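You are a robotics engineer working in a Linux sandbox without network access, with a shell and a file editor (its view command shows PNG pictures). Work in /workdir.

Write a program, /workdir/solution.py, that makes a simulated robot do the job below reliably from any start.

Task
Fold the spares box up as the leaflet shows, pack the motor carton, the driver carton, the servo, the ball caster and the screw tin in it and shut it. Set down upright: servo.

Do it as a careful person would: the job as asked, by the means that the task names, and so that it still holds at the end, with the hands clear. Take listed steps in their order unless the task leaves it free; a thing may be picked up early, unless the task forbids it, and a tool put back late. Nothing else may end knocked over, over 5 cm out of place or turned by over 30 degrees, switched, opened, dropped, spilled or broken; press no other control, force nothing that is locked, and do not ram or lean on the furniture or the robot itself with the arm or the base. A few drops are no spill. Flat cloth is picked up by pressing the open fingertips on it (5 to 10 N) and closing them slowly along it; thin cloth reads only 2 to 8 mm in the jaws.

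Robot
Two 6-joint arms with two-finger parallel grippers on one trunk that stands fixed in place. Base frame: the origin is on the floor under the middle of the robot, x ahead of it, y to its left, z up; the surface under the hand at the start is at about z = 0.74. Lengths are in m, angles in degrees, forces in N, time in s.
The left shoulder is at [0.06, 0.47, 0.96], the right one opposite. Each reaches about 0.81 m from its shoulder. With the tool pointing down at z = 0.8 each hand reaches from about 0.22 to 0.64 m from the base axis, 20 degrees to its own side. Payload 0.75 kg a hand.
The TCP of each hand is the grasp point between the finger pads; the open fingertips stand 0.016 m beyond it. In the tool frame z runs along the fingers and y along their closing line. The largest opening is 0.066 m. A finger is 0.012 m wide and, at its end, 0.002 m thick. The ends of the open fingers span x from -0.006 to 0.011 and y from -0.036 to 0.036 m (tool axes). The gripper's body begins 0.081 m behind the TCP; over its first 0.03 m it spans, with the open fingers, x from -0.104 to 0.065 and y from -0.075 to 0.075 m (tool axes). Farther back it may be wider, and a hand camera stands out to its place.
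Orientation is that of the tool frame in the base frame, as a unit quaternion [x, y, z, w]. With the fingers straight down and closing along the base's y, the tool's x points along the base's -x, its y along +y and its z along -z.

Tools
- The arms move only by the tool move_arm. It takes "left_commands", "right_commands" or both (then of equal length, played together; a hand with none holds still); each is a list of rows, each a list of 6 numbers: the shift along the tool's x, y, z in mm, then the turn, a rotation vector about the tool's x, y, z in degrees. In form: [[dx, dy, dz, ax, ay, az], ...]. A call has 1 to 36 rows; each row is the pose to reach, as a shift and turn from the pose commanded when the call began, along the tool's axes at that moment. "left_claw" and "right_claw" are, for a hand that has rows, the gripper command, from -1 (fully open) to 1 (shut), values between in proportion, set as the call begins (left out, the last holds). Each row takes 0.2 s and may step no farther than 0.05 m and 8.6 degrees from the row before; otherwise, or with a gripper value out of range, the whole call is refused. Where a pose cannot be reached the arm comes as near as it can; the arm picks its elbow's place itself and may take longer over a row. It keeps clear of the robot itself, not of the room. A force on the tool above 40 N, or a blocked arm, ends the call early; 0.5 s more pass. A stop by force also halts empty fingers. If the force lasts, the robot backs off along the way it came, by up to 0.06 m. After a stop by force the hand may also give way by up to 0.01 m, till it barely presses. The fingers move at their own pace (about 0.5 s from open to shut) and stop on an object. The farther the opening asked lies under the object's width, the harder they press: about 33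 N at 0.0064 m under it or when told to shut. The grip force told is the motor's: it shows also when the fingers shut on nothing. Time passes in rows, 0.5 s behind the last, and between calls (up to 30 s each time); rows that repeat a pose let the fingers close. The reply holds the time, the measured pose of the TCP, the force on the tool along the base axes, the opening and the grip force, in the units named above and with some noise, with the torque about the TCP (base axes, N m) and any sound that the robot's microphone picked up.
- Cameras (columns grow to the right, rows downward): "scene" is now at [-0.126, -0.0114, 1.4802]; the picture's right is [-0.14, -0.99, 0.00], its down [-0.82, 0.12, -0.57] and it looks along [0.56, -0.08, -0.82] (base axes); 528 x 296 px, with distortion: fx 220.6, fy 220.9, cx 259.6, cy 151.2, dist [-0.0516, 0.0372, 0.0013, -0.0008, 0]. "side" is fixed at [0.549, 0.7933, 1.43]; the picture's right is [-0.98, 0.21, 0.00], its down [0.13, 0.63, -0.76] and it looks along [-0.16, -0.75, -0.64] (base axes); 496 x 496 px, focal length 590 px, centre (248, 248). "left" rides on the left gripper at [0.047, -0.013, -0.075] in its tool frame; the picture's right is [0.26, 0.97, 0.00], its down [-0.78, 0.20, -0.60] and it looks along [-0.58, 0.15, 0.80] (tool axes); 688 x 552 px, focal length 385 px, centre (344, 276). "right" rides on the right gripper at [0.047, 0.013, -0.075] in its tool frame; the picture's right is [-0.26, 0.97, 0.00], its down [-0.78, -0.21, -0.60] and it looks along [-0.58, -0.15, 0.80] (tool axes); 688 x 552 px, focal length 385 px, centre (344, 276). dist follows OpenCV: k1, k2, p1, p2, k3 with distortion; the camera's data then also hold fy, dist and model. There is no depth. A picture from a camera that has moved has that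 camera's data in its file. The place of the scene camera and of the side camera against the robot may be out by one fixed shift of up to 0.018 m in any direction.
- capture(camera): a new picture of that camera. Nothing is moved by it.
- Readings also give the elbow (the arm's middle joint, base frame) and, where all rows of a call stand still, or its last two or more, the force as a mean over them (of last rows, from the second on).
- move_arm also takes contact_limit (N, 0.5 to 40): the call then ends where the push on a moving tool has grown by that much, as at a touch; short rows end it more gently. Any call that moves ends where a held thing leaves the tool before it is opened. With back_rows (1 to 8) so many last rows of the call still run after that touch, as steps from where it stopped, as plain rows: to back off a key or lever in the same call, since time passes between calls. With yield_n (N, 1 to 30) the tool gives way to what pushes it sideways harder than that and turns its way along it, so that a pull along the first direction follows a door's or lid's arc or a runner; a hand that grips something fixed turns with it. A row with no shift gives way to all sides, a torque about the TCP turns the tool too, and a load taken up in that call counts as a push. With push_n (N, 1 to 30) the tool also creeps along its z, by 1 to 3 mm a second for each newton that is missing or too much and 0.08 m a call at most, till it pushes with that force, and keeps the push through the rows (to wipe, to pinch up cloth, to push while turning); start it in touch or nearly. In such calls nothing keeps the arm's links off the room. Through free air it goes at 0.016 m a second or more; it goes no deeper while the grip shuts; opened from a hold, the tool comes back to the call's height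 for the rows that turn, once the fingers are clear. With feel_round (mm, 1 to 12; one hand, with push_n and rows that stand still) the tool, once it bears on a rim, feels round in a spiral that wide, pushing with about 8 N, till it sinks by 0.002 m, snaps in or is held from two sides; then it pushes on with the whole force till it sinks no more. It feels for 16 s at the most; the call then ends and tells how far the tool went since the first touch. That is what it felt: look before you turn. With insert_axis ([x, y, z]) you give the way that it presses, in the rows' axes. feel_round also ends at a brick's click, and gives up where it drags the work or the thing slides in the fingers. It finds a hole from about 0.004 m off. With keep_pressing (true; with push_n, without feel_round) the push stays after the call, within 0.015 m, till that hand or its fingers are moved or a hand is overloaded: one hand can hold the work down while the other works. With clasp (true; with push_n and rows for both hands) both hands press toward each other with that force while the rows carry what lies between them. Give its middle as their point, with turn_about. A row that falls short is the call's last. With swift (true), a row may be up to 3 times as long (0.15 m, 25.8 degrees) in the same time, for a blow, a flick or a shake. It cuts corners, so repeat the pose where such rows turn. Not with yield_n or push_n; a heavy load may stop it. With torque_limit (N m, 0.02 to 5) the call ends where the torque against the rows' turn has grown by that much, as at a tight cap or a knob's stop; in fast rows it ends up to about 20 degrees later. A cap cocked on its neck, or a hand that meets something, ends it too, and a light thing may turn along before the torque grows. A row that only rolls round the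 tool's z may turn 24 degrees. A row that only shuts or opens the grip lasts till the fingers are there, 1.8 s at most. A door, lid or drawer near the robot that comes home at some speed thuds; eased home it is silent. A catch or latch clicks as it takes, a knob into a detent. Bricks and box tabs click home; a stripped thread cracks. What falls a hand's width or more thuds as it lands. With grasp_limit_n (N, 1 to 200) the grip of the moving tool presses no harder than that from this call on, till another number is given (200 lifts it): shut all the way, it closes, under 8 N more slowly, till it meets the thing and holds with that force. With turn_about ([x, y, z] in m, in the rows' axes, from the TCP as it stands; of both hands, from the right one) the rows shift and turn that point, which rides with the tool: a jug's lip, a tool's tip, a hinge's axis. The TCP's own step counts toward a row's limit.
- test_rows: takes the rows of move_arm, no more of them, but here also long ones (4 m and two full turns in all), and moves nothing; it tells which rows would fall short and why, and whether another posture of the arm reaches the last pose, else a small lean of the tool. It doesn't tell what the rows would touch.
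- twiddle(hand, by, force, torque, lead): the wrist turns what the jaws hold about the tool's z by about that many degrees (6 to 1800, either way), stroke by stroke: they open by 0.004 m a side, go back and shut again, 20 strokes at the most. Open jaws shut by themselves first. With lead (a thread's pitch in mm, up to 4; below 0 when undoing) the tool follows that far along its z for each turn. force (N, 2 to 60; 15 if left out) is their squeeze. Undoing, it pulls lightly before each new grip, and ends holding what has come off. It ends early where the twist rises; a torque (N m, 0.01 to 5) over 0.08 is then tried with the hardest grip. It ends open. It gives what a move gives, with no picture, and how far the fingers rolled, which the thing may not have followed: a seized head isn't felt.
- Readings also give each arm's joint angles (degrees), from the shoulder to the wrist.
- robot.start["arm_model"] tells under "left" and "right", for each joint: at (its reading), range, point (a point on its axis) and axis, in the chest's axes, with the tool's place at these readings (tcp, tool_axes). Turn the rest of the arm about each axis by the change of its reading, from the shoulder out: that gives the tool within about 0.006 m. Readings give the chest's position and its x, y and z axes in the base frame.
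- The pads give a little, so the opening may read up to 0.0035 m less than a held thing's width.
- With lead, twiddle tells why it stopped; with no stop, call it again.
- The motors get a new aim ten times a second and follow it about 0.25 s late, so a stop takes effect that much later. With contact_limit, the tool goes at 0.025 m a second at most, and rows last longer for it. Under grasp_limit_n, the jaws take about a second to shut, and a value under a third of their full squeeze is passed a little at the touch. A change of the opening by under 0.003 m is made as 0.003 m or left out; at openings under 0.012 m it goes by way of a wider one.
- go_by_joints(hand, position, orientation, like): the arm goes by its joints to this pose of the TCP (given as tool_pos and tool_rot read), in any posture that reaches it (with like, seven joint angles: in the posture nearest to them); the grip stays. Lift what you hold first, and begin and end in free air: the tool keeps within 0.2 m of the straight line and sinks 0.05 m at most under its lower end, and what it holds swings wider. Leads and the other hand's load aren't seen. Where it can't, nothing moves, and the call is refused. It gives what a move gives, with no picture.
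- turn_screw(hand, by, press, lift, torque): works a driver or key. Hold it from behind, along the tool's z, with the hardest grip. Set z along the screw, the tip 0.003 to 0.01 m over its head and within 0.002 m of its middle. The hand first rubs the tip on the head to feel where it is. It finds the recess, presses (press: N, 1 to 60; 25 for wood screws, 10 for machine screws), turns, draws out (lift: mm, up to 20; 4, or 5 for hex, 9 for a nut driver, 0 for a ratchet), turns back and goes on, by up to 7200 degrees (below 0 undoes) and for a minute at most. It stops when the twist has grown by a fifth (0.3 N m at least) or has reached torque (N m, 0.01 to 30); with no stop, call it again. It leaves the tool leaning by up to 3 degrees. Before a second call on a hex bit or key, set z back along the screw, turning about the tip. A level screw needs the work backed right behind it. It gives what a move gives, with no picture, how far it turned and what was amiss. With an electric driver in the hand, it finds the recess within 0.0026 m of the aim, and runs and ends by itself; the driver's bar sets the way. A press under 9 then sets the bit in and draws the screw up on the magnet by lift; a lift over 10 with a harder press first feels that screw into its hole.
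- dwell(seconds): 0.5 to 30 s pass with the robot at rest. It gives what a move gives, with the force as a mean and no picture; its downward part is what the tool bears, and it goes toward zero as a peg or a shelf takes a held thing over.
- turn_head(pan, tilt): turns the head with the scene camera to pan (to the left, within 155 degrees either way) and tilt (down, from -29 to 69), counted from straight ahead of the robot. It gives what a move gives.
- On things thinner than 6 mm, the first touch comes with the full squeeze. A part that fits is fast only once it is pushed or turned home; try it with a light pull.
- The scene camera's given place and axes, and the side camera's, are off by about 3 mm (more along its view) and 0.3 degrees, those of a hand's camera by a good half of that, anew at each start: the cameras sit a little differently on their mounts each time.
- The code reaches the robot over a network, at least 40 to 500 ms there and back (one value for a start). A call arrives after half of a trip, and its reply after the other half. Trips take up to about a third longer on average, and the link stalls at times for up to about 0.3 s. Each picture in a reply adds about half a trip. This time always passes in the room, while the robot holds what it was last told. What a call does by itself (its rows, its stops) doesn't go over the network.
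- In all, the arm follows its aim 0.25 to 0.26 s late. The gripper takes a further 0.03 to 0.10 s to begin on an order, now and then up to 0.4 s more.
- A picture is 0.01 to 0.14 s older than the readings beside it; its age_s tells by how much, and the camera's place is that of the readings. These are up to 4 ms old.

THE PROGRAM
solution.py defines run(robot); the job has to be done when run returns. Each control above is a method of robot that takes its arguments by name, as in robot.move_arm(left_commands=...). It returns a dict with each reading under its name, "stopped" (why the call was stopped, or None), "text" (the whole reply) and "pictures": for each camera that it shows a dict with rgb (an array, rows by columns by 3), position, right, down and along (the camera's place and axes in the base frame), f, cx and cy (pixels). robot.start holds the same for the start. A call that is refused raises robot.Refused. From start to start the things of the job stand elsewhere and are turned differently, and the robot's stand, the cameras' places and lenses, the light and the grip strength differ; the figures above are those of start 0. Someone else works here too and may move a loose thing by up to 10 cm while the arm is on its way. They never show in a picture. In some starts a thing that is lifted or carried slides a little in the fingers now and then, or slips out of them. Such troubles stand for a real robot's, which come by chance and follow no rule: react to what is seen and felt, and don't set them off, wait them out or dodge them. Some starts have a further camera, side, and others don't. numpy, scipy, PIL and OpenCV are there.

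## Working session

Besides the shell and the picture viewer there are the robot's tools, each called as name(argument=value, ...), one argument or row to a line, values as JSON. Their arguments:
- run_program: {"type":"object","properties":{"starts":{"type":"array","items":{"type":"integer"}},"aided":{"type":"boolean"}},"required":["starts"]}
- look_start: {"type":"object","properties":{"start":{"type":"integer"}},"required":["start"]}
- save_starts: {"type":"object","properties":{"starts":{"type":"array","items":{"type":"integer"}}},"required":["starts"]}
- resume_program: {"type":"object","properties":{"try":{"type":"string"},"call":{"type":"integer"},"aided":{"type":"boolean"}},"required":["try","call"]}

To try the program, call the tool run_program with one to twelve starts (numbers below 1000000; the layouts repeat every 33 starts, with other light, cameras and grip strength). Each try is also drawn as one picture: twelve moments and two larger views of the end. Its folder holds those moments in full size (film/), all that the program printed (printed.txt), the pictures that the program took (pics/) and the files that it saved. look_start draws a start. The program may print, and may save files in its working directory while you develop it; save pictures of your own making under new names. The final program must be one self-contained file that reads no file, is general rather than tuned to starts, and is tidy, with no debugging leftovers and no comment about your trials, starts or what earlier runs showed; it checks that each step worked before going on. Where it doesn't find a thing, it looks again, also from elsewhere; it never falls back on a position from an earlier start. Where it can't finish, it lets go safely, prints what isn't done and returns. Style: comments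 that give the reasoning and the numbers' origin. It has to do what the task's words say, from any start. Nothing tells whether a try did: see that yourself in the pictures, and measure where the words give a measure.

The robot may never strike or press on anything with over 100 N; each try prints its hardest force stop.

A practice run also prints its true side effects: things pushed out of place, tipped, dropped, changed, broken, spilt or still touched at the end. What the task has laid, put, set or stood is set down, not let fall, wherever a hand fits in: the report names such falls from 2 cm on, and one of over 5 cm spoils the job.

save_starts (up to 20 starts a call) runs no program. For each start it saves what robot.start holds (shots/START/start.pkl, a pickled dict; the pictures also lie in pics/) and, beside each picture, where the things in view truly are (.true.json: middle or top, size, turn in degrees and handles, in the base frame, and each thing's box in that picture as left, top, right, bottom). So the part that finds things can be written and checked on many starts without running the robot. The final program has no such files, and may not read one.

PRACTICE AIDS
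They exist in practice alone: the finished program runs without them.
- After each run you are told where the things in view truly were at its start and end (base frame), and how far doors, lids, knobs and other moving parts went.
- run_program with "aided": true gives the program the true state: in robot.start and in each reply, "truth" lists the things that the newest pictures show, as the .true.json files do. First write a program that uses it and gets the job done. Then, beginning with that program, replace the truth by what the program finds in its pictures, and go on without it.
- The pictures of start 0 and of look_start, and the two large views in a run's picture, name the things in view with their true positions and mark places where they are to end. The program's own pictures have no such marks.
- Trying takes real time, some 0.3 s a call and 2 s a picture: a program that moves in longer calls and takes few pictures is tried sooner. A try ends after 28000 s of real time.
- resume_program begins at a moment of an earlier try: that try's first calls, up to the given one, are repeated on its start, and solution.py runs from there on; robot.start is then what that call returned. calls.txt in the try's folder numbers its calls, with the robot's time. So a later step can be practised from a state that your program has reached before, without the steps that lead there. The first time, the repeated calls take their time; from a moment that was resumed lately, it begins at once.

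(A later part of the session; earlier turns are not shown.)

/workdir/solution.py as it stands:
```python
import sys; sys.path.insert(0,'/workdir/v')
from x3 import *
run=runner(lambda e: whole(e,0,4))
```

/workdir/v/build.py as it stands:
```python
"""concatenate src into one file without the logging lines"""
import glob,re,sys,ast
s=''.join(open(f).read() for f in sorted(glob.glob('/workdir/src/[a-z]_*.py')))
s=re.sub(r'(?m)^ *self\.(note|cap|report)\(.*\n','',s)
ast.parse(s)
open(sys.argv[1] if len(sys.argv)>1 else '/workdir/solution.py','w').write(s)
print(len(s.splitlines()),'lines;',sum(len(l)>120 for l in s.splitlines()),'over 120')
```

run_program(
  starts=[127,130,132,134,136,137,158,163],
  aided=true,
)

```text
start 127: the program ran to its end; ended at 825 s after 447 calls; force stops 0; side effects: none; picture: runs/072_start127/film.png
truly, at the start (base frame, m): spares box middle [0.441, 0.067, 0.741], turned 1.0 degrees; motor carton middle [0.566, -0.214, 0.755], turned -89.0 degrees; spares box inside top [0.441, 0.069, 0.743], turned 1.0 degrees; driver carton middle [0.663, -0.211, 0.749], turned -44.0 degrees; servo middle [0.453, -0.246, 0.755], turned 126.0 degrees; ball caster middle [0.46, -0.176, 0.751], turned -131.0 degrees; screw tin middle [0.315, -0.143, 0.75], turned 30.0 degrees; red lead middle [0.455, -0.332, 0.743]; red plug middle [0.331, -0.33, 0.746], turned -90.0 degrees; orange lead middle [0.455, -0.377, 0.743]; orange plug middle [0.331, -0.375, 0.746], turned -90.0 degrees; spares box left side middle [0.326, 0.064, 0.741], turned to 0.0 degrees (shut 90.0, open 0.0); yellow lead middle [0.455, -0.422, 0.743]; yellow plug middle [0.331, -0.42, 0.746], turned -90.0 degrees; spares box left back ear middle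 [0.324, 0.163, 0.741], turned to 0.0 degrees (shut 90.0, open 0.0); spares box left front ear middle [0.329, -0.037, 0.741], turned to -0.0 degrees (shut 90.0, open 0.0)
truly, at the end (base frame, m): spares box middle [0.39, 0.084, 0.742], turned 0.0 degrees; motor carton middle [0.566, -0.214, 0.755], turned -89.0 degrees; spares box inside top [0.39, 0.086, 0.743], turned 0.0 degrees; driver carton middle [0.663, -0.211, 0.749], turned -44.0 degrees; servo middle [0.453, -0.246, 0.755], turned 126.0 degrees; ball caster middle [0.46, -0.176, 0.751], turned -131.0 degrees; screw tin middle [0.315, -0.143, 0.75], turned 30.0 degrees; green plug middle [0.331, -0.465, 0.746], turned -90.0 degrees; yellow plug middle [0.331, -0.42, 0.746], turned -90.0 degrees; orange plug middle [0.331, -0.375, 0.746], turned -90.0 degrees; green lead middle [0.455, -0.467, 0.743]; spares box lid flap middle [0.389, 0.367, 0.742], turned to 0.1 degrees (shut 90.0, open 0.0); yellow lead middle [0.455, -0.422, 0.743]; red plug middle [0.331, -0.33, 0.746], turned -90.0 degrees; orange lead middle [0.455, -0.377, 0.743]; red lead middle [0.455, -0.332, 0.743]
truly, parts that move: spares box left side turns from 90 (shut) to 0 (open) degrees: 0 at the start, -0.1 to 130.7 on the way, 88.9 at the end; spares box left back ear turns from 90 (shut) to 0 (open) degrees: 0 at the start, 0 to 142.1 on the way, 84.6 at the end; spares box left front ear turns from 90 (shut) to 0 (open) degrees: -0 at the start, -1 to 141.3 on the way, 89.6 at the end; spares box lid flap turns from 90 (shut) to 0 (open) degrees: 0 at the start, 0 to 0.1 on the way, 0.1 at the end; spares box back wall turns from 90 (shut) to 0 (open) degrees: -0 at the start, -1.4 to 0.4 on the way, -0 at the end; spares box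 lid turns from 90 (shut) to 0 (open) degrees: 0 at the start, -0.6 to 0.8 on the way, -0 at the end; spares box left lid wing turns from 90 (shut) to 0 (open) degrees: 0 at the start, 0 to 0.6 on the way, 0.6 at the end; spares box right lid wing turns from 90 (shut) to 0 (open) degrees: 0 at the start, 0 to 0.3 on the way, 0.2 at the end

start 130: the program ran to its end; ended at 1032 s after 542 calls; force stops 0; side effects: none; picture: runs/072_start130/film.png
truly, at the start (base frame, m): spares box middle [0.383, 0.235, 0.741], turned 16.0 degrees; motor carton middle [0.547, -0.06, 0.755], turned 22.0 degrees; spares box inside top [0.383, 0.237, 0.743], turned 16.0 degrees; driver carton middle [0.403, -0.006, 0.749], turned -151.0 degrees; servo middle [0.293, -0.127, 0.755], turned 9.0 degrees; ball caster middle [0.275, -0.001, 0.751], turned 32.0 degrees; screw tin middle [0.381, -0.098, 0.75], turned -97.0 degrees; red plug middle [0.281, -0.18, 0.746], turned -90.0 degrees; red lead middle [0.405, -0.182, 0.743]; spares box back wall middle [0.356, 0.33, 0.741], turned to -0.0 degrees (shut 90.0, open 0.0); spares box front wall middle [0.411, 0.14, 0.741], turned to -0.0 degrees (shut 90.0, open 0.0); orange plug middle [0.281, -0.225, 0.746], turned -90.0 degrees; spares box right side middle [0.493, 0.267, 0.741], turned to 0.0 degrees (shut 90.0, open 0.0); spares box left side middle [0.274, 0.203, 0.741], turned to 0.0 degrees (shut 90.0, open 0.0); orange lead middle [0.405, -0.227, 0.743]; spares box inner wall middle [0.425, 0.09, 0.741], turned to 0.0 degrees (shut 90.0, open 0.0)
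truly, at the end (base frame, m): spares box middle [0.389, 0.084, 0.742], turned 0.0 degrees; motor carton middle [0.44, -0.145, 0.755], turned 1.0 degrees; spares box inside top [0.389, 0.086, 0.743], turned 0.0 degrees; driver carton middle [0.586, -0.055, 0.749], turned -134.0 degrees; servo middle [0.293, -0.127, 0.755], turned 9.0 degrees; ball caster middle [0.64, -0.102, 0.751], turned -30.0 degrees; screw tin middle [0.603, -0.215, 0.75], turned -105.0 degrees; spares box lid flap middle [0.388, 0.367, 0.742], turned to 0.1 degrees (shut 90.0, open 0.0); green plug middle [0.281, -0.315, 0.746], turned -90.0 degrees; green lead middle [0.405, -0.317, 0.743]; spares box left lid wing middle [0.284, 0.279, 0.742], turned to 0.6 degrees (shut 90.0, open 0.0); yellow plug middle [0.281, -0.27, 0.746], turned -90.0 degrees; spares box lid middle [0.388, 0.277, 0.741], turned to 0.1 degrees (shut 90.0, open 0.0); yellow lead middle [0.405, -0.272, 0.743]; green plug middle [0.529, -0.315, 0.746], turned -90.0 degrees; orange plug middle [0.281, -0.225, 0.746], turned -90.0 degrees
truly, parts that move: spares box back wall turns from 90 (shut) to 0 (open) degrees: -0 at the start, -2.1 to 0.6 on the way, -0.2 at the end; spares box front wall turns from 90 (shut) to 0 (open) degrees: -0 at the start, -1 to 91.4 on the way, 89.4 at the end; spares box right side turns from 90 (shut) to 0 (open) degrees: 0 at the start, -0.1 to 130.9 on the way, 88.8 at the end; spares box left side turns from 90 (shut) to 0 (open) degrees: 0 at the start, -0.1 to 130.1 on the way, 88.8 at the end; spares box inner wall turns from 90 (shut) to 0 (open) degrees: 0 at the start, 0 to 108.7 on the way, 99.3 at the end; spares box lid flap turns from 90 (shut) to 0 (open) degrees: 0 at the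 start, 0 to 0.1 on the way, 0.1 at the end; spares box lid turns from 90 (shut) to 0 (open) degrees: 0 at the start, -0.6 to 1.6 on the way, 0.1 at the end; spares box right lid wing turns from 90 (shut) to 0 (open) degrees: 0 at the start, 0 to 0.3 on the way, 0.2 at the end

start 132: the program ran to its end; ended at 954 s after 508 calls; force stops 0; side effects: none; picture: runs/072_start132/film.png
truly, at the start (base frame, m): spares box middle [0.387, 0.093, 0.741], turned -21.0 degrees; motor carton middle [0.637, -0.116, 0.755], turned 4.0 degrees; spares box inside top [0.388, 0.095, 0.743], turned -21.0 degrees; driver carton middle [0.627, -0.183, 0.749], turned 158.0 degrees; servo middle [0.398, -0.131, 0.755], turned -71.0 degrees; ball caster middle [0.308, -0.104, 0.751], turned -174.0 degrees; screw tin middle [0.315, -0.173, 0.75], turned 165.0 degrees; red plug middle [0.331, -0.28, 0.746], turned -90.0 degrees; spares box left side middle [0.28, 0.133, 0.741], turned to 0.0 degrees (shut 90.0, open 0.0); orange plug middle [0.331, -0.325, 0.746], turned -90.0 degrees; spares box left back ear middle [0.315, 0.226, 0.741], turned to 0.0 degrees (shut 90.0, open 0.0); spares box back wall middle [0.422, 0.186, 0.741], turned to -0.0 degrees (shut 90.0, open 0.0); red lead middle [0.455, -0.282, 0.743]; spares box left front ear middle [0.245, 0.038, 0.741], turned to -0.0 degrees (shut 90.0, open 0.0); spares box front wall middle [0.352, 0.0, 0.741], turned to -0.0 degrees (shut 90.0, open 0.0); yellow plug middle [0.331, -0.37, 0.746], turned -90.0 degrees
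truly, at the end (base frame, m): spares box middle [0.391, 0.078, 0.742], turned 0.0 degrees; motor carton middle [0.637, -0.116, 0.755], turned 4.0 degrees; spares box inside top [0.391, 0.079, 0.743], turned 0.0 degrees; driver carton middle [0.627, -0.183, 0.749], turned 158.0 degrees; servo middle [0.392, -0.167, 0.755], turned -138.0 degrees; ball caster middle [0.448, -0.2, 0.751], turned -160.0 degrees; screw tin middle [0.315, -0.173, 0.75], turned 165.0 degrees; green plug middle [0.331, -0.415, 0.746], turned -90.0 degrees; yellow plug middle [0.331, -0.37, 0.746], turned -90.0 degrees; spares box lid flap middle [0.394, 0.361, 0.742], turned to 0.0 degrees (shut 90.0, open 0.0); green lead middle [0.455, -0.417, 0.743]; orange plug middle [0.331, -0.325, 0.746], turned -90.0 degrees; yellow lead middle [0.455, -0.372, 0.743]; orange lead middle [0.455, -0.327, 0.743]; red plug middle [0.331, -0.28, 0.746], turned -90.0 degrees; spares box left lid wing middle [0.289, 0.275, 0.742], turned to 0.5 degrees (shut 90.0, open 0.0)
truly, parts that move: spares box left side turns from 90 (shut) to 0 (open) degrees: 0 at the start, -0.1 to 130.5 on the way, 88.8 at the end; spares box left back ear turns from 90 (shut) to 0 (open) degrees: 0 at the start, 0 to 142.5 on the way, 84.8 at the end; spares box back wall turns from 90 (shut) to 0 (open) degrees: -0 at the start, -4.9 to 0.3 on the way, -0 at the end; spares box left front ear turns from 90 (shut) to 0 (open) degrees: -0 at the start, -1.2 to 141 on the way, 89.6 at the end; spares box front wall turns from 90 (shut) to 0 (open) degrees: -0 at the start, -0.7 to 91.4 on the way, 89.4 at the end; spares box inner wall turns from 90 (shut) to 0 (open) degrees: 0 at the start, -0.1 to 109.2 on the way, 98.7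 at the end; spares box left lid wing turns from 90 (shut) to 0 (open) degrees: 0 at the start, 0 to 0.6 on the way, 0.5 at the end; spares box lid flap turns from 90 (shut) to 0 (open) degrees: 0 at the start, 0 to 0 on the way, 0 at the end

start 134: the program ran to its end; ended at 921 s after 496 calls; force stops 0; side effects: none; picture: runs/072_start134/film.png
truly, at the start (base frame, m): spares box middle [0.472, 0.051, 0.741], turned 7.0 degrees; motor carton middle [0.592, -0.204, 0.755], turned 101.0 degrees; spares box inside top [0.471, 0.053, 0.743], turned 7.0 degrees; driver carton middle [0.698, -0.168, 0.749], turned -162.0 degrees; servo middle [0.515, -0.178, 0.755], turned -170.0 degrees; ball caster middle [0.365, -0.178, 0.751], turned -113.0 degrees; screw tin middle [0.309, -0.072, 0.75], turned -150.0 degrees; spares box left back ear middle [0.346, 0.135, 0.741], turned to 0.0 degrees (shut 90.0, open 0.0); spares box left side middle [0.358, 0.037, 0.741], turned to 0.0 degrees (shut 90.0, open 0.0); spares box back wall middle [0.459, 0.15, 0.741], turned to -0.0 degrees (shut 90.0, open 0.0); spares box left lid wing middle [0.344, 0.233, 0.741], turned to 0.0 degrees (shut 90.0, open 0.0); orange lead middle [0.455, -0.327, 0.743]; red lead middle [0.455, -0.282, 0.743]; yellow lead middle [0.455, -0.372, 0.743]; orange plug middle [0.331, -0.325, 0.746], turned -90.0 degrees; yellow plug middle [0.331, -0.37, 0.746], turned -90.0 degrees
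truly, at the end (base frame, m): spares box middle [0.391, 0.083, 0.742], turned 0.0 degrees; motor carton middle [0.592, -0.204, 0.755], turned 101.0 degrees; spares box inside top [0.391, 0.085, 0.743], turned 0.0 degrees; driver carton middle [0.698, -0.168, 0.749], turned -162.0 degrees; servo middle [0.515, -0.178, 0.755], turned -170.0 degrees; ball caster middle [0.365, -0.178, 0.751], turned -113.0 degrees; screw tin middle [0.289, -0.146, 0.75], turned -144.0 degrees; green plug middle [0.331, -0.415, 0.746], turned -90.0 degrees; yellow plug middle [0.331, -0.37, 0.746], turned -90.0 degrees; green lead middle [0.455, -0.417, 0.743]; spares box lid flap middle [0.391, 0.366, 0.742], turned to 0.0 degrees (shut 90.0, open 0.0); orange plug middle [0.331, -0.325, 0.746], turned -90.0 degrees; yellow lead middle [0.455, -0.372, 0.743]; orange lead middle [0.455, -0.327, 0.743]; red plug middle [0.331, -0.28, 0.746], turned -90.0 degrees; spares box left lid wing middle [0.286, 0.279, 0.742], turned to 0.3 degrees (shut 90.0, open 0.0)
truly, parts that move: spares box left back ear turns from 90 (shut) to 0 (open) degrees: 0 at the start, 0 to 142 on the way, 84.4 at the end; spares box left side turns from 90 (shut) to 0 (open) degrees: 0 at the start, -0.1 to 129.9 on the way, 88.8 at the end; spares box back wall turns from 90 (shut) to 0 (open) degrees: -0 at the start, -2.2 to 0.2 on the way, -0 at the end; spares box left lid wing turns from 90 (shut) to 0 (open) degrees: 0 at the start, 0 to 0.4 on the way, 0.3 at the end; spares box lid flap turns from 90 (shut) to 0 (open) degrees: 0 at the start, 0 to 0 on the way, 0 at the end; spares box lid turns from 90 (shut) to 0 (open) degrees: 0 at the start, -0.6 to 1.7 on the way, 0 at the end; spares box right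 back ear turns from 90 (shut) to 0 (open) degrees: 0 at the start, 0 to 142 on the way, 80.3 at the end; spares box right lid wing turns from 90 (shut) to 0 (open) degrees: 0 at the start, 0 to 0.2 on the way, 0.2 at the end

start 136: the program ran to its end; ended at 924 s after 507 calls; force stops 0; side effects: none; picture: runs/072_start136/film.png
truly, at the start (base frame, m): spares box middle [0.455, 0.121, 0.741], turned -3.0 degrees; motor carton middle [0.686, -0.187, 0.755], turned -177.0 degrees; spares box inside top [0.455, 0.123, 0.743], turned -3.0 degrees; driver carton middle [0.459, -0.13, 0.749], turned -146.0 degrees; servo middle [0.539, -0.195, 0.755], turned 156.0 degrees; ball caster middle [0.307, -0.09, 0.751], turned -121.0 degrees; screw tin middle [0.303, -0.191, 0.75], turned 107.0 degrees; spares box left side middle [0.341, 0.128, 0.741], turned to 0.0 degrees (shut 90.0, open 0.0); spares box left back ear middle [0.347, 0.227, 0.741], turned to 0.0 degrees (shut 90.0, open 0.0); spares box left front ear middle [0.335, 0.027, 0.741], turned to -0.0 degrees (shut 90.0, open 0.0); red plug middle [0.331, -0.28, 0.746], turned -90.0 degrees; red lead middle [0.455, -0.282, 0.743]; spares box back wall middle [0.461, 0.22, 0.741], turned to -0.0 degrees (shut 90.0, open 0.0); orange plug middle [0.331, -0.325, 0.746], turned -90.0 degrees; spares box front wall middle [0.449, 0.022, 0.741], turned to -0.0 degrees (shut 90.0, open 0.0); spares box wall top middle [0.447, -0.004, 0.741], turned to -0.0 degrees (shut 90.0, open 0.0)
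truly, at the end (base frame, m): spares box middle [0.393, 0.078, 0.741], turned 0.0 degrees; motor carton middle [0.686, -0.187, 0.755], turned -177.0 degrees; spares box inside top [0.393, 0.079, 0.743], turned 0.0 degrees; driver carton middle [0.457, -0.166, 0.749], turned -135.0 degrees; servo middle [0.539, -0.195, 0.755], turned 156.0 degrees; ball caster middle [0.374, -0.153, 0.751], turned -110.0 degrees; screw tin middle [0.303, -0.191, 0.75], turned 107.0 degrees; green plug middle [0.331, -0.415, 0.746], turned -90.0 degrees; yellow plug middle [0.331, -0.37, 0.746], turned -90.0 degrees; green lead middle [0.455, -0.417, 0.743]; spares box lid flap middle [0.393, 0.36, 0.742], turned to 0.1 degrees (shut 90.0, open 0.0); orange plug middle [0.331, -0.325, 0.746], turned -90.0 degrees; yellow lead middle [0.455, -0.372, 0.743]; orange lead middle [0.455, -0.327, 0.743]; red plug middle [0.331, -0.28, 0.746], turned -90.0 degrees; spares box left lid wing middle [0.289, 0.274, 0.742], turned to 0.5 degrees (shut 90.0, open 0.0)
truly, parts that move: spares box left side turns from 90 (shut) to 0 (open) degrees: 0 at the start, -0.1 to 130.2 on the way, 88.8 at the end; spares box left back ear turns from 90 (shut) to 0 (open) degrees: 0 at the start, 0 to 142.1 on the way, 84.6 at the end; spares box left front ear turns from 90 (shut) to 0 (open) degrees: -0 at the start, -1.4 to 140.5 on the way, 89.6 at the end; spares box back wall turns from 90 (shut) to 0 (open) degrees: -0 at the start, -2 to 0.4 on the way, 0 at the end; spares box front wall turns from 90 (shut) to 0 (open) degrees: -0 at the start, -1 to 91 on the way, 89.4 at the end; spares box wall top turns from 90 (shut) to 0 (open) degrees: -0 at the start, -0.1 to 96 on the way, 80.2 at the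 end; spares box lid flap turns from 90 (shut) to 0 (open) degrees: 0 at the start, 0 to 0.1 on the way, 0.1 at the end; spares box left lid wing turns from 90 (shut) to 0 (open) degrees: 0 at the start, 0 to 0.5 on the way, 0.5 at the end

start 137: the program ran to its end; ended at 1202 s after 549 calls; force stops 0; side effects: none; picture: runs/072_start137/film.png
truly, at the start (base frame, m): spares box middle [0.438, 0.201, 0.741], turned -5.0 degrees; motor carton middle [0.546, -0.03, 0.755], turned -141.0 degrees; spares box inside top [0.438, 0.203, 0.743], turned -5.0 degrees; driver carton middle [0.542, -0.123, 0.749], turned 169.0 degrees; servo middle [0.29, -0.106, 0.755], turned -46.0 degrees; ball caster middle [0.398, -0.022, 0.751], turned 10.0 degrees; screw tin middle [0.466, -0.104, 0.75], turned 69.0 degrees; spares box left side middle [0.324, 0.211, 0.741], turned to 0.0 degrees (shut 90.0, open 0.0); red plug middle [0.331, -0.23, 0.746], turned -90.0 degrees; spares box left back ear middle [0.332, 0.309, 0.741], turned to 0.0 degrees (shut 90.0, open 0.0); spares box left front ear middle [0.316, 0.109, 0.741], turned to -0.0 degrees (shut 90.0, open 0.0); spares box back wall middle [0.446, 0.3, 0.741], turned to -0.0 degrees (shut 90.0, open 0.0); spares box front wall middle [0.429, 0.102, 0.741], turned to -0.0 degrees (shut 90.0, open 0.0); orange plug middle [0.331, -0.275, 0.746], turned -90.0 degrees; spares box wall top middle [0.427, 0.077, 0.741], turned to -0.0 degrees (shut 90.0, open 0.0); red lead middle [0.455, -0.232, 0.743]
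truly, at the end (base frame, m): spares box middle [0.388, 0.078, 0.741], turned 0.0 degrees; motor carton middle [0.648, -0.158, 0.755], turned -158.0 degrees; spares box inside top [0.388, 0.08, 0.743], turned 0.0 degrees; driver carton middle [0.546, -0.156, 0.749], turned 178.0 degrees; servo middle [0.304, -0.152, 0.755], turned 21.0 degrees; ball caster middle [0.388, -0.155, 0.751], turned 18.0 degrees; screw tin middle [0.456, -0.154, 0.75], turned 84.0 degrees; green plug middle [0.331, -0.365, 0.746], turned -90.0 degrees; spares box lid flap middle [0.39, 0.361, 0.742], turned to 0.0 degrees (shut 90.0, open 0.0); yellow plug middle [0.331, -0.32, 0.746], turned -90.0 degrees; green lead middle [0.455, -0.367, 0.743]; yellow lead middle [0.455, -0.322, 0.743]; orange plug middle [0.331, -0.275, 0.746], turned -90.0 degrees; spares box left lid wing middle [0.285, 0.275, 0.742], turned to 0.3 degrees (shut 90.0, open 0.0); spares box lid middle [0.389, 0.271, 0.742], turned to -0.0 degrees (shut 90.0, open 0.0); orange lead middle [0.455, -0.277, 0.743]
truly, parts that move: spares box left side turns from 90 (shut) to 0 (open) degrees: 0 at the start, -0.1 to 132.2 on the way, 88.8 at the end; spares box left back ear turns from 90 (shut) to 0 (open) degrees: 0 at the start, 0 to 142 on the way, 84.4 at the end; spares box left front ear turns from 90 (shut) to 0 (open) degrees: -0 at the start, -1.4 to 141.2 on the way, 89.6 at the end; spares box back wall turns from 90 (shut) to 0 (open) degrees: -0 at the start, -3.1 to 1.7 on the way, 0 at the end; spares box front wall turns from 90 (shut) to 0 (open) degrees: -0 at the start, -1.6 to 91.4 on the way, 89.4 at the end; spares box wall top turns from 90 (shut) to 0 (open) degrees: -0 at the start, -0.1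 to 96.6 on the way, 80 at the end; spares box left lid wing turns from 90 (shut) to 0 (open) degrees: 0 at the start, 0 to 0.4 on the way, 0.3 at the end; spares box lid flap turns from 90 (shut) to 0 (open) degrees: 0 at the start, 0 to 0 on the way, 0 at the end

start 158: the program ran to its end; ended at 953 s after 508 calls; force stops 0; side effects: none; picture: runs/072_start158/film.png
truly, at the start (base frame, m): spares box middle [0.435, 0.098, 0.741], turned 0.0 degrees; motor carton middle [0.628, -0.105, 0.755], turned -30.0 degrees; spares box inside top [0.434, 0.1, 0.743], turned 0.0 degrees; driver carton middle [0.487, -0.131, 0.749], turned -140.0 degrees; servo middle [0.382, -0.158, 0.755], turned -71.0 degrees; ball caster middle [0.292, -0.205, 0.751], turned -53.0 degrees; screw tin middle [0.321, -0.109, 0.75], turned -80.0 degrees; spares box left side middle [0.32, 0.097, 0.741], turned to 0.0 degrees (shut 90.0, open 0.0); spares box left back ear middle [0.32, 0.196, 0.741], turned to 0.0 degrees (shut 90.0, open 0.0); spares box back wall middle [0.434, 0.197, 0.741], turned to -0.0 degrees (shut 90.0, open 0.0); spares box left front ear middle [0.321, -0.004, 0.741], turned to -0.0 degrees (shut 90.0, open 0.0); spares box left lid wing middle [0.329, 0.293, 0.741], turned to 0.0 degrees (shut 90.0, open 0.0); spares box front wall middle [0.435, -0.001, 0.741], turned to -0.0 degrees (shut 90.0, open 0.0); spares box wall top middle [0.435, -0.027, 0.741], turned to -0.0 degrees (shut 90.0, open 0.0); red plug middle [0.331, -0.28, 0.746], turned -90.0 degrees; spares box lid middle [0.433, 0.291, 0.741], turned to 0.0 degrees (shut 90.0, open 0.0)
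truly, at the end (base frame, m): spares box middle [0.391, 0.084, 0.742], turned 0.0 degrees; motor carton middle [0.628, -0.105, 0.755], turned -30.0 degrees; spares box inside top [0.391, 0.086, 0.743], turned 0.0 degrees; driver carton middle [0.536, -0.165, 0.749], turned -136.0 degrees; servo middle [0.382, -0.158, 0.755], turned -71.0 degrees; ball caster middle [0.292, -0.205, 0.751], turned -53.0 degrees; screw tin middle [0.457, -0.206, 0.75], turned -66.0 degrees; green plug middle [0.331, -0.415, 0.746], turned -90.0 degrees; yellow plug middle [0.331, -0.37, 0.746], turned -90.0 degrees; green lead middle [0.455, -0.417, 0.743]; spares box lid flap middle [0.389, 0.367, 0.742], turned to 0.1 degrees (shut 90.0, open 0.0); orange plug middle [0.331, -0.325, 0.746], turned -90.0 degrees; yellow lead middle [0.455, -0.372, 0.743]; orange lead middle [0.455, -0.327, 0.743]; red plug middle [0.331, -0.28, 0.746], turned -90.0 degrees; spares box left lid wing middle [0.285, 0.279, 0.742], turned to 0.6 degrees (shut 90.0, open 0.0)
truly, parts that move: spares box left side turns from 90 (shut) to 0 (open) degrees: 0 at the start, -0.3 to 130.5 on the way, 88.8 at the end; spares box left back ear turns from 90 (shut) to 0 (open) degrees: 0 at the start, 0 to 142.6 on the way, 84.7 at the end; spares box back wall turns from 90 (shut) to 0 (open) degrees: -0 at the start, -1.7 to 0.4 on the way, -0.1 at the end; spares box left front ear turns from 90 (shut) to 0 (open) degrees: -0 at the start, -2.2 to 140.9 on the way, 89.6 at the end; spares box left lid wing turns from 90 (shut) to 0 (open) degrees: 0 at the start, 0 to 0.6 on the way, 0.6 at the end; spares box front wall turns from 90 (shut) to 0 (open) degrees: -0 at the start, -2.2 to 91 on the way, 89.4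 at the end; spares box wall top turns from 90 (shut) to 0 (open) degrees: -0 at the start, -0.1 to 97.1 on the way, 79.8 at the end; spares box lid turns from 90 (shut) to 0 (open) degrees: 0 at the start, -0.6 to 1.3 on the way, 0.1 at the end

start 163: the program ran to its end; ended at 1002 s after 563 calls; force stops 0; side effects: none; picture: runs/072_start163/film.png
truly, at the start (base frame, m): spares box middle [0.383, 0.235, 0.741], turned 16.0 degrees; motor carton middle [0.547, -0.06, 0.755], turned 22.0 degrees; spares box inside top [0.383, 0.237, 0.743], turned 16.0 degrees; driver carton middle [0.403, -0.006, 0.749], turned -151.0 degrees; servo middle [0.293, -0.127, 0.755], turned 9.0 degrees; ball caster middle [0.275, -0.001, 0.751], turned 32.0 degrees; screw tin middle [0.381, -0.098, 0.75], turned -97.0 degrees; red plug middle [0.281, -0.18, 0.746], turned -90.0 degrees; red lead middle [0.405, -0.182, 0.743]; spares box front wall middle [0.411, 0.14, 0.741], turned to -0.0 degrees (shut 90.0, open 0.0); orange plug middle [0.281, -0.225, 0.746], turned -90.0 degrees; spares box left side middle [0.274, 0.203, 0.741], turned to 0.0 degrees (shut 90.0, open 0.0); spares box wall top middle [0.418, 0.115, 0.741], turned to -0.0 degrees (shut 90.0, open 0.0); orange lead middle [0.405, -0.227, 0.743]; spares box left front ear middle [0.302, 0.106, 0.741], turned to -0.0 degrees (shut 90.0, open 0.0); spares box inner wall middle [0.425, 0.09, 0.741], turned to 0.0 degrees (shut 90.0, open 0.0)
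truly, at the end (base frame, m): spares box middle [0.385, 0.077, 0.742], turned 0.0 degrees; motor carton middle [0.43, -0.145, 0.755], turned 1.0 degrees; spares box inside top [0.385, 0.079, 0.743], turned 0.0 degrees; driver carton middle [0.584, -0.058, 0.749], turned -134.0 degrees; servo middle [0.293, -0.127, 0.755], turned 9.0 degrees; ball caster middle [0.637, -0.105, 0.751], turned -58.0 degrees; screw tin middle [0.606, -0.215, 0.75], turned -104.0 degrees; spares box lid flap middle [0.385, 0.36, 0.742], turned to 0.0 degrees (shut 90.0, open 0.0); green plug middle [0.281, -0.315, 0.746], turned -90.0 degrees; green lead middle [0.405, -0.317, 0.743]; yellow plug middle [0.281, -0.27, 0.746], turned -90.0 degrees; spares box left lid wing middle [0.281, 0.273, 0.742], turned to 0.4 degrees (shut 90.0, open 0.0); spares box lid middle [0.385, 0.27, 0.741], turned to 0.0 degrees (shut 90.0, open 0.0); yellow lead middle [0.405, -0.272, 0.743]; green plug middle [0.529, -0.315, 0.746], turned -90.0 degrees; orange plug middle [0.281, -0.225, 0.746], turned -90.0 degrees
truly, parts that move: spares box front wall turns from 90 (shut) to 0 (open) degrees: -0 at the start, -1.8 to 91.1 on the way, 89.4 at the end; spares box left side turns from 90 (shut) to 0 (open) degrees: 0 at the start, -0.1 to 130.4 on the way, 88.9 at the end; spares box wall top turns from 90 (shut) to 0 (open) degrees: -0 at the start, -0.1 to 95.6 on the way, 82 at the end; spares box left front ear turns from 90 (shut) to 0 (open) degrees: -0 at the start, -1.6 to 141 on the way, 89.6 at the end; spares box inner wall turns from 90 (shut) to 0 (open) degrees: 0 at the start, 0 to 109 on the way, 97 at the end; spares box lid flap turns from 90 (shut) to 0 (open) degrees: 0 at the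 start, 0 to 0 on the way, 0 at the end; spares box lid turns from 90 (shut) to 0 (open) degrees: 0 at the start, -0.4 to 2.9 on the way, 0 at the end; spares box right lid wing turns from 90 (shut) to 0 (open) degrees: 0 at the start, 0 to 0.9 on the way, 0.6 at the end
```

```bash
cd /workdir; for d in runs/072_*; do echo "$(basename $d) $(grep -h ' narrow \| squeezed ' $d/log.txt | head -4 | sed -e 's/^[0-9]* //' -e 's/([^)]*)//' -e 's/narrow */N/' -e 's/squeezed */S/' -e 's/tip//' -e 's/, /,/g' -e 's/side[^ ]* //g' -e 's/ear[^ ]* //g'| tr '\n' '|' | cut -c1-210) $(grep -c UPSET $d/log.txt)U $(grep -c slid $d/log.txt)sl"; grep -B3 narrow $d/log.txt | grep press | cut -c1-45 | tr '\n' ' '; echo; done
```

```text
072_start127 N[-19,-62,3] F[-13,-19,5] w32.8 |S[-19,-74,3] F[13,21,-7] w8.3 fS=88 rim=71 inner=110| 0U 1sl
421   press [ 1.  0. -9.] [2. 3. 8.] (0.391 0 422   press [  1.   1. -12.] [2. 3. 8.] (0.39 423   press [  1.   0. -12.] [1. 1. 1.] (0.39 
072_start130 N[-20,-62,6] F[-5,-10,5] w31.6 |S[-22,-71,6] F[13,25,-7] w15.4 front=89 fS=89 inner=97 rim=74|N[-21,-61,5] F[-14,-21,5] w33.2 |S[-22,-77,6] F[12,30,-7] w8.4 front=90 fS=88 inner=109 rim=72| 0U 1sl
510   press [-1. -1. -5.] [3. 2. 7.] (0.388 0 511   press [-0. -0. -8.] [2. 1. 8.] (0.387 0 512   press [  0.  -0. -10.] [-0.  1.  4.] (0 517   press [ 1.  1. -9.] [-1.  2.  0.] (0.38 518   press [ 1.  0. -9.] [-1.  2.  0.] (0.38 
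072_start132 N[-20,-64,2] F[-11,-17,5] w31.7 |S[-21,-75,2] F[9,15,-5] w8.6 nS=88 front=90 inner=109 fS=88 rim=71| 0U 1sl
482   press [ 0.  0. -3.] [0. 0. 2.] (0.391 0 483   press [-0.  0. -4.] [2. 0. 1.] (0.391 0 484   press [-0. -0. -3.] [-0. -1. -3.] (0.39 
072_start134 N[-21,-63,5] F[-11,-12,5] w33.3 |S[-22,-73,4] F[13,24,0] w8.3 nS=88 fS=88 front=90 rim=71 inner=109| 0U 1sl
470   press [-0. -2. -1.] [-2. -2. -4.] (0.39 471   press [-0. -1. -1.] [-1. -0. -0.] (0.39 472   press [ 0. -1. -1.] [-1. -0.  0.] (0.39 
072_start136 N[-21,-63,4] F[-2,0,0] w31.5 |S[-20,-72,3] F[15,26,-4] w8.3 nS=88 front=90 rim=71 inner=109 fS=88| 0U 1sl
481   press [-0. -1. -2.] [-1. -0. -2.] (0.39 482   press [-0. -1. -1.] [-1. -2. -2.] (0.39 483   press [-0. -1. -1.] [-1.  0. -1.] (0.39 
072_start137 N[-19,-64,1] F[6,12,12] w34.0 |S[-23,-73,2] F[15,24,-4] w8.4 nS=89 front=90 rim=71 fS=88 inner=109| 0U 2sl
519   press [-0. -2. -0.] [-1. -0. -2.] (0.39 520   press [ 0. -2. -1.] [-1. -0.  1.] (0.39 521   press [ 0. -2. -1.] [ 1. -1. -1.] (0.39 
072_start158 N[-21,-62,5] F[1,4,5] w33.0 |S[-20,-73,3] F[16,26,-7] w8.3 nS=89 front=90 rim=70 inner=110 fS=88| 0U 1sl
482   press [-0. -1. -8.] [ 2.  3. 10.] (0.39 483   press [ -0.  -0. -11.] [1. 3. 8.] (0.39 484   press [ -0.  -1. -11.] [-1.  1.  0.] (0 
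072_start163 N[-22,-62,3] F[-15,-20,7] w33.8 |S[-23,-72,3] F[13,25,-4] w8.1 front=90 nS=88 rim=71 inner=109 fS=88| 0U 1sl
537   press [-0. -0. -2.] [-2. -1. -1.] (0.38 538   press [ 0. -0. -2.] [-3. -1. -2.] (0.38 539   press [ 0. -1. -1.] [-2.  1. -2.] (0.38 
```

```bash
cd /workdir/v; cp -r ../src src_072; python build.py; cd ..; wc -l solution.py; python -m py_compile solution.py && echo ok; grep -n "note(\|self.cap(\|report(\|open(" solution.py
```

```text
2290 lines; 0 over 120
2290 solution.py
ok
```

run_program(
  starts=[168,169,170,171,172,173,174,175,176,177,178,179],
  aided=false,
)

```text
start 168: the program ran to its end; ended at 1889 s after 1237 calls; force stops 0; side effects: none; picture: runs/073_start168/film.png
truly, at the start (base frame, m): spares box middle [0.398, 0.08, 0.741], turned 22.0 degrees; motor carton middle [0.649, -0.155, 0.755], turned 26.0 degrees; spares box inside top [0.397, 0.082, 0.743], turned 22.0 degrees; driver carton middle [0.488, -0.166, 0.749], turned 162.0 degrees; servo middle [0.308, -0.098, 0.755], turned -99.0 degrees; ball caster middle [0.373, -0.154, 0.751], turned -132.0 degrees; screw tin middle [0.305, -0.167, 0.75], turned -6.0 degrees; red plug middle [0.331, -0.28, 0.746], turned -90.0 degrees; red lead middle [0.455, -0.282, 0.743]; orange plug middle [0.331, -0.325, 0.746], turned -90.0 degrees; spares box left front ear middle [0.331, -0.057, 0.741], turned to -0.0 degrees (shut 90.0, open 0.0); spares box inner wall middle [0.455, -0.059, 0.742], turned to -0.0 degrees (shut 90.0, open 0.0); orange lead middle [0.455, -0.327, 0.743]; spares box left back ear middle [0.255, 0.128, 0.741], turned to 0.0 degrees (shut 90.0, open 0.0); spares box left side middle [0.292, 0.037, 0.741],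 turned to 0.0 degrees (shut 90.0, open 0.0); spares box wall top middle [0.446, -0.036, 0.741], turned to -0.0 degrees (shut 90.0, open 0.0)
truly, at the end (base frame, m): spares box middle [0.358, -0.003, 0.741], turned 0.0 degrees; motor carton middle [0.409, 0.004, 0.758], turned 90.0 degrees; spares box inside top [0.358, -0.001, 0.743], turned 0.0 degrees; driver carton middle [0.308, -0.024, 0.752], turned -91.0 degrees; servo middle [0.362, -0.023, 0.758], turned -89.0 degrees; ball caster middle [0.366, 0.037, 0.754], turned -132.0 degrees; screw tin middle [0.313, 0.036, 0.753], turned -7.0 degrees; green plug middle [0.331, -0.415, 0.746], turned -90.0 degrees; yellow plug middle [0.331, -0.37, 0.746], turned -90.0 degrees; green lead middle [0.455, -0.417, 0.743]; orange plug middle [0.331, -0.325, 0.746], turned -90.0 degrees; yellow lead middle [0.455, -0.372, 0.743]; orange lead middle [0.455, -0.327, 0.743]; red plug middle [0.331, -0.28, 0.746], turned -90.0 degrees; red lead middle [0.455, -0.282, 0.743]; green plug middle [0.579, -0.415, 0.746], turned -90.0 degrees
truly, parts that move: spares box left front ear turns from 90 (shut) to 0 (open) degrees: -0 at the start, -1.3 to 140.7 on the way, 89.6 at the end; spares box inner wall turns from 90 (shut) to 0 (open) degrees: -0 at the start, -0 to 108.9 on the way, 98 at the end; spares box left back ear turns from 90 (shut) to 0 (open) degrees: 0 at the start, 0 to 142.6 on the way, 89.4 at the end; spares box left side turns from 90 (shut) to 0 (open) degrees: 0 at the start, -0.1 to 129.6 on the way, 88.7 at the end; spares box wall top turns from 90 (shut) to 0 (open) degrees: -0 at the start, -0.2 to 97.6 on the way, 82.5 at the end; spares box lid flap turns from 90 (shut) to 0 (open) degrees: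 -0 at the start, -14.4 to 108 on the way, 84.6 at the end; spares box right lid wing turns from 90 (shut) to 0 (open) degrees: 0 at the start, 0 to 144 on the way, 87.5 at the end; spares box back wall turns from 90 (shut) to 0 (open) degrees: -0 at the start, -2.2 to 90.6 on the way, 87.2 at the end
beginning the step anew: the box has been moved

start 169: the program ran to its end; ended at 1665 s after 815 calls; force stops 0; side effects: none; picture: runs/073_start169/film.png
truly, at the start (base frame, m): spares box middle [0.455, 0.121, 0.741], turned -3.0 degrees; motor carton middle [0.686, -0.187, 0.755], turned -177.0 degrees; spares box inside top [0.455, 0.123, 0.743], turned -3.0 degrees; driver carton middle [0.459, -0.131, 0.749], turned -146.0 degrees; servo middle [0.539, -0.195, 0.755], turned 156.0 degrees; ball caster middle [0.307, -0.09, 0.751], turned -121.0 degrees; screw tin middle [0.303, -0.192, 0.75], turned 107.0 degrees; red plug middle [0.331, -0.28, 0.746], turned -90.0 degrees; red lead middle [0.455, -0.282, 0.743]; orange plug middle [0.331, -0.325, 0.746], turned -90.0 degrees; orange lead middle [0.455, -0.327, 0.743]; yellow plug middle [0.331, -0.37, 0.746], turned -90.0 degrees; yellow lead middle [0.455, -0.372, 0.743]; green plug middle [0.331, -0.415, 0.746], turned -90.0 degrees; spares box left side middle [0.341, 0.128, 0.741], turned to 0.0 degrees (shut 90.0, open 0.0); spares box left front ear middle [0.335, 0.026, 0.741], turned to -0.0 degrees (shut 90.0, open 0.0)
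truly, at the end (base frame, m): spares box middle [0.362, -0.005, 0.741], turned -1.0 degrees; motor carton middle [0.414, 0.0, 0.758], turned -91.0 degrees; spares box inside top [0.362, -0.003, 0.743], turned -1.0 degrees; driver carton middle [0.313, -0.025, 0.752], turned -91.0 degrees; servo middle [0.365, -0.025, 0.758], turned -92.0 degrees; ball caster middle [0.368, 0.036, 0.754], turned -130.0 degrees; screw tin middle [0.316, 0.033, 0.753], turned 106.0 degrees; green plug middle [0.331, -0.415, 0.746], turned -90.0 degrees; yellow plug middle [0.331, -0.37, 0.746], turned -90.0 degrees; green lead middle [0.455, -0.417, 0.743]; orange plug middle [0.331, -0.325, 0.746], turned -90.0 degrees; yellow lead middle [0.455, -0.372, 0.743]; orange lead middle [0.455, -0.327, 0.743]; red plug middle [0.331, -0.28, 0.746], turned -90.0 degrees; red lead middle [0.455, -0.282, 0.743]; green plug middle [0.579, -0.415, 0.746], turned -90.0 degrees
truly, parts that move: spares box left side turns from 90 (shut) to 0 (open) degrees: 0 at the start, -0.2 to 130 on the way, 88.7 at the end; spares box left front ear turns from 90 (shut) to 0 (open) degrees: -0 at the start, -1.4 to 140.6 on the way, 89.6 at the end; spares box lid flap turns from 90 (shut) to 0 (open) degrees: 0 at the start, -15 to 106.5 on the way, 85.4 at the end; spares box left lid wing turns from 90 (shut) to 0 (open) degrees: 0 at the start, 0 to 144.3 on the way, 87.5 at the end; spares box left back ear turns from 90 (shut) to 0 (open) degrees: 0 at the start, 0 to 142.5 on the way, 89.4 at the end; spares box back wall turns from 90 (shut) to 0 (open) degrees: -0 at the start, -2.2 to 90.6 on the way, 87.2 at the end; spares box lid turns from 90 (shut) to 0 (open) degrees: 0 at the start, -0.5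 to 92.6 on the way, 92.6 at the end; spares box right lid wing turns from 90 (shut) to 0 (open) degrees: 0 at the start, 0 to 145.3 on the way, 87.5 at the end
beginning the step anew: the ball caster has been moved

start 170: the program ran to its end; ended at 1510 s after 868 calls; force stops 0; side effects: none; picture: runs/073_start170/film.png
truly, at the start (base frame, m): spares box middle [0.438, 0.201, 0.741], turned -5.0 degrees; motor carton middle [0.546, -0.03, 0.755], turned -141.0 degrees; spares box inside top [0.438, 0.203, 0.743], turned -5.0 degrees; driver carton middle [0.542, -0.123, 0.749], turned 169.0 degrees; servo middle [0.29, -0.106, 0.755], turned -46.0 degrees; ball caster middle [0.398, -0.022, 0.751], turned 10.0 degrees; screw tin middle [0.466, -0.104, 0.75], turned 69.0 degrees; spares box front wall middle [0.429, 0.102, 0.741], turned to -0.0 degrees (shut 90.0, open 0.0); spares box left side middle [0.324, 0.211, 0.741], turned to 0.0 degrees (shut 90.0, open 0.0); spares box wall top middle [0.427, 0.077, 0.741], turned to -0.0 degrees (shut 90.0, open 0.0); spares box left front ear middle [0.316, 0.109, 0.741], turned to -0.0 degrees (shut 90.0, open 0.0); spares box inner wall middle [0.425, 0.051, 0.741], turned to 0.0 degrees (shut 90.0, open 0.0); spares box back wall middle [0.446, 0.3, 0.741], turned to -0.0 degrees (shut 90.0, open 0.0); red plug middle [0.331, -0.23, 0.746], turned -90.0 degrees; spares box left back ear middle [0.332, 0.309, 0.741], turned to 0.0 degrees (shut 90.0, open 0.0); spares box right side middle [0.551, 0.192, 0.741], turned to 0.0 degrees (shut 90.0, open 0.0)
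truly, at the end (base frame, m): spares box middle [0.359, -0.007, 0.741], turned -1.0 degrees; motor carton middle [0.41, -0.001, 0.758], turned -91.0 degrees; spares box inside top [0.359, -0.006, 0.743], turned -1.0 degrees; driver carton middle [0.313, -0.03, 0.752], turned -90.0 degrees; servo middle [0.364, -0.03, 0.758], turned -91.0 degrees; ball caster middle [0.365, 0.034, 0.754], turned 37.0 degrees; screw tin middle [0.313, 0.033, 0.753], turned 50.0 degrees; green plug middle [0.331, -0.365, 0.746], turned -90.0 degrees; yellow plug middle [0.331, -0.32, 0.746], turned -90.0 degrees; green lead middle [0.455, -0.367, 0.743]; yellow lead middle [0.455, -0.322, 0.743]; orange plug middle [0.331, -0.275, 0.746], turned -90.0 degrees; orange lead middle [0.455, -0.277, 0.743]; red plug middle [0.331, -0.23, 0.746], turned -90.0 degrees; green plug middle [0.579, -0.365, 0.746], turned -90.0 degrees; red lead middle [0.455, -0.232, 0.743]
truly, parts that move: spares box front wall turns from 90 (shut) to 0 (open) degrees: -0 at the start, -0.7 to 91.4 on the way, 89.4 at the end; spares box left side turns from 90 (shut) to 0 (open) degrees: 0 at the start, -0.1 to 132.3 on the way, 89.1 at the end; spares box wall top turns from 90 (shut) to 0 (open) degrees: -0 at the start, -0.2 to 96.9 on the way, 86.2 at the end; spares box left front ear turns from 90 (shut) to 0 (open) degrees: -0 at the start, -0.9 to 141.5 on the way, 89.6 at the end; spares box inner wall turns from 90 (shut) to 0 (open) degrees: 0 at the start, 0 to 110.5 on the way, 94.4 at the end; spares box back wall turns from 90 (shut) to 0 (open) degrees: -0 at the start, -4.9 to 90.6 on the way, 87.2 at the end; spares box left back ear turns from 90 (shut) to 0 (open) degrees: 0 at the start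, 0 to 142.1 on the way, 89.5 at the end; spares box right side turns from 90 (shut) to 0 (open) degrees: 0 at the start, -0.1 to 131.1 on the way, 89.1 at the end
beginning the step anew: stopped in row 9 (right hand): the held thing left the tool; the commanded pose is now the measured one

start 171: the program ran to its end; ended at 1394 s after 828 calls; force stops 0; side effects: none; picture: runs/073_start171/film.png
truly, at the start (base frame, m): spares box middle [0.413, 0.134, 0.741], turned 13.0 degrees; motor carton middle [0.441, -0.143, 0.755], turned 36.0 degrees; spares box inside top [0.413, 0.135, 0.743], turned 13.0 degrees; driver carton middle [0.605, -0.154, 0.749], turned -109.0 degrees; servo middle [0.315, -0.12, 0.755], turned 102.0 degrees; ball caster middle [0.696, -0.169, 0.751], turned -106.0 degrees; screw tin middle [0.296, -0.199, 0.75], turned 86.0 degrees; spares box left side middle [0.302, 0.108, 0.741], turned to 0.0 degrees (shut 90.0, open 0.0); spares box left back ear middle [0.28, 0.204, 0.741], turned to 0.0 degrees (shut 90.0, open 0.0); spares box left front ear middle [0.325, 0.009, 0.741], turned to -0.0 degrees (shut 90.0, open 0.0); red plug middle [0.331, -0.28, 0.746], turned -90.0 degrees; spares box front wall middle [0.435, 0.037, 0.741], turned to -0.0 degrees (shut 90.0, open 0.0); spares box back wall middle [0.391, 0.23, 0.741], turned to -0.0 degrees (shut 90.0, open 0.0); red lead middle [0.455, -0.282, 0.743]; spares box wall top middle [0.441, 0.012, 0.741], turned to -0.0 degrees (shut 90.0, open 0.0); orange plug middle [0.331, -0.325, 0.746], turned -90.0 degrees
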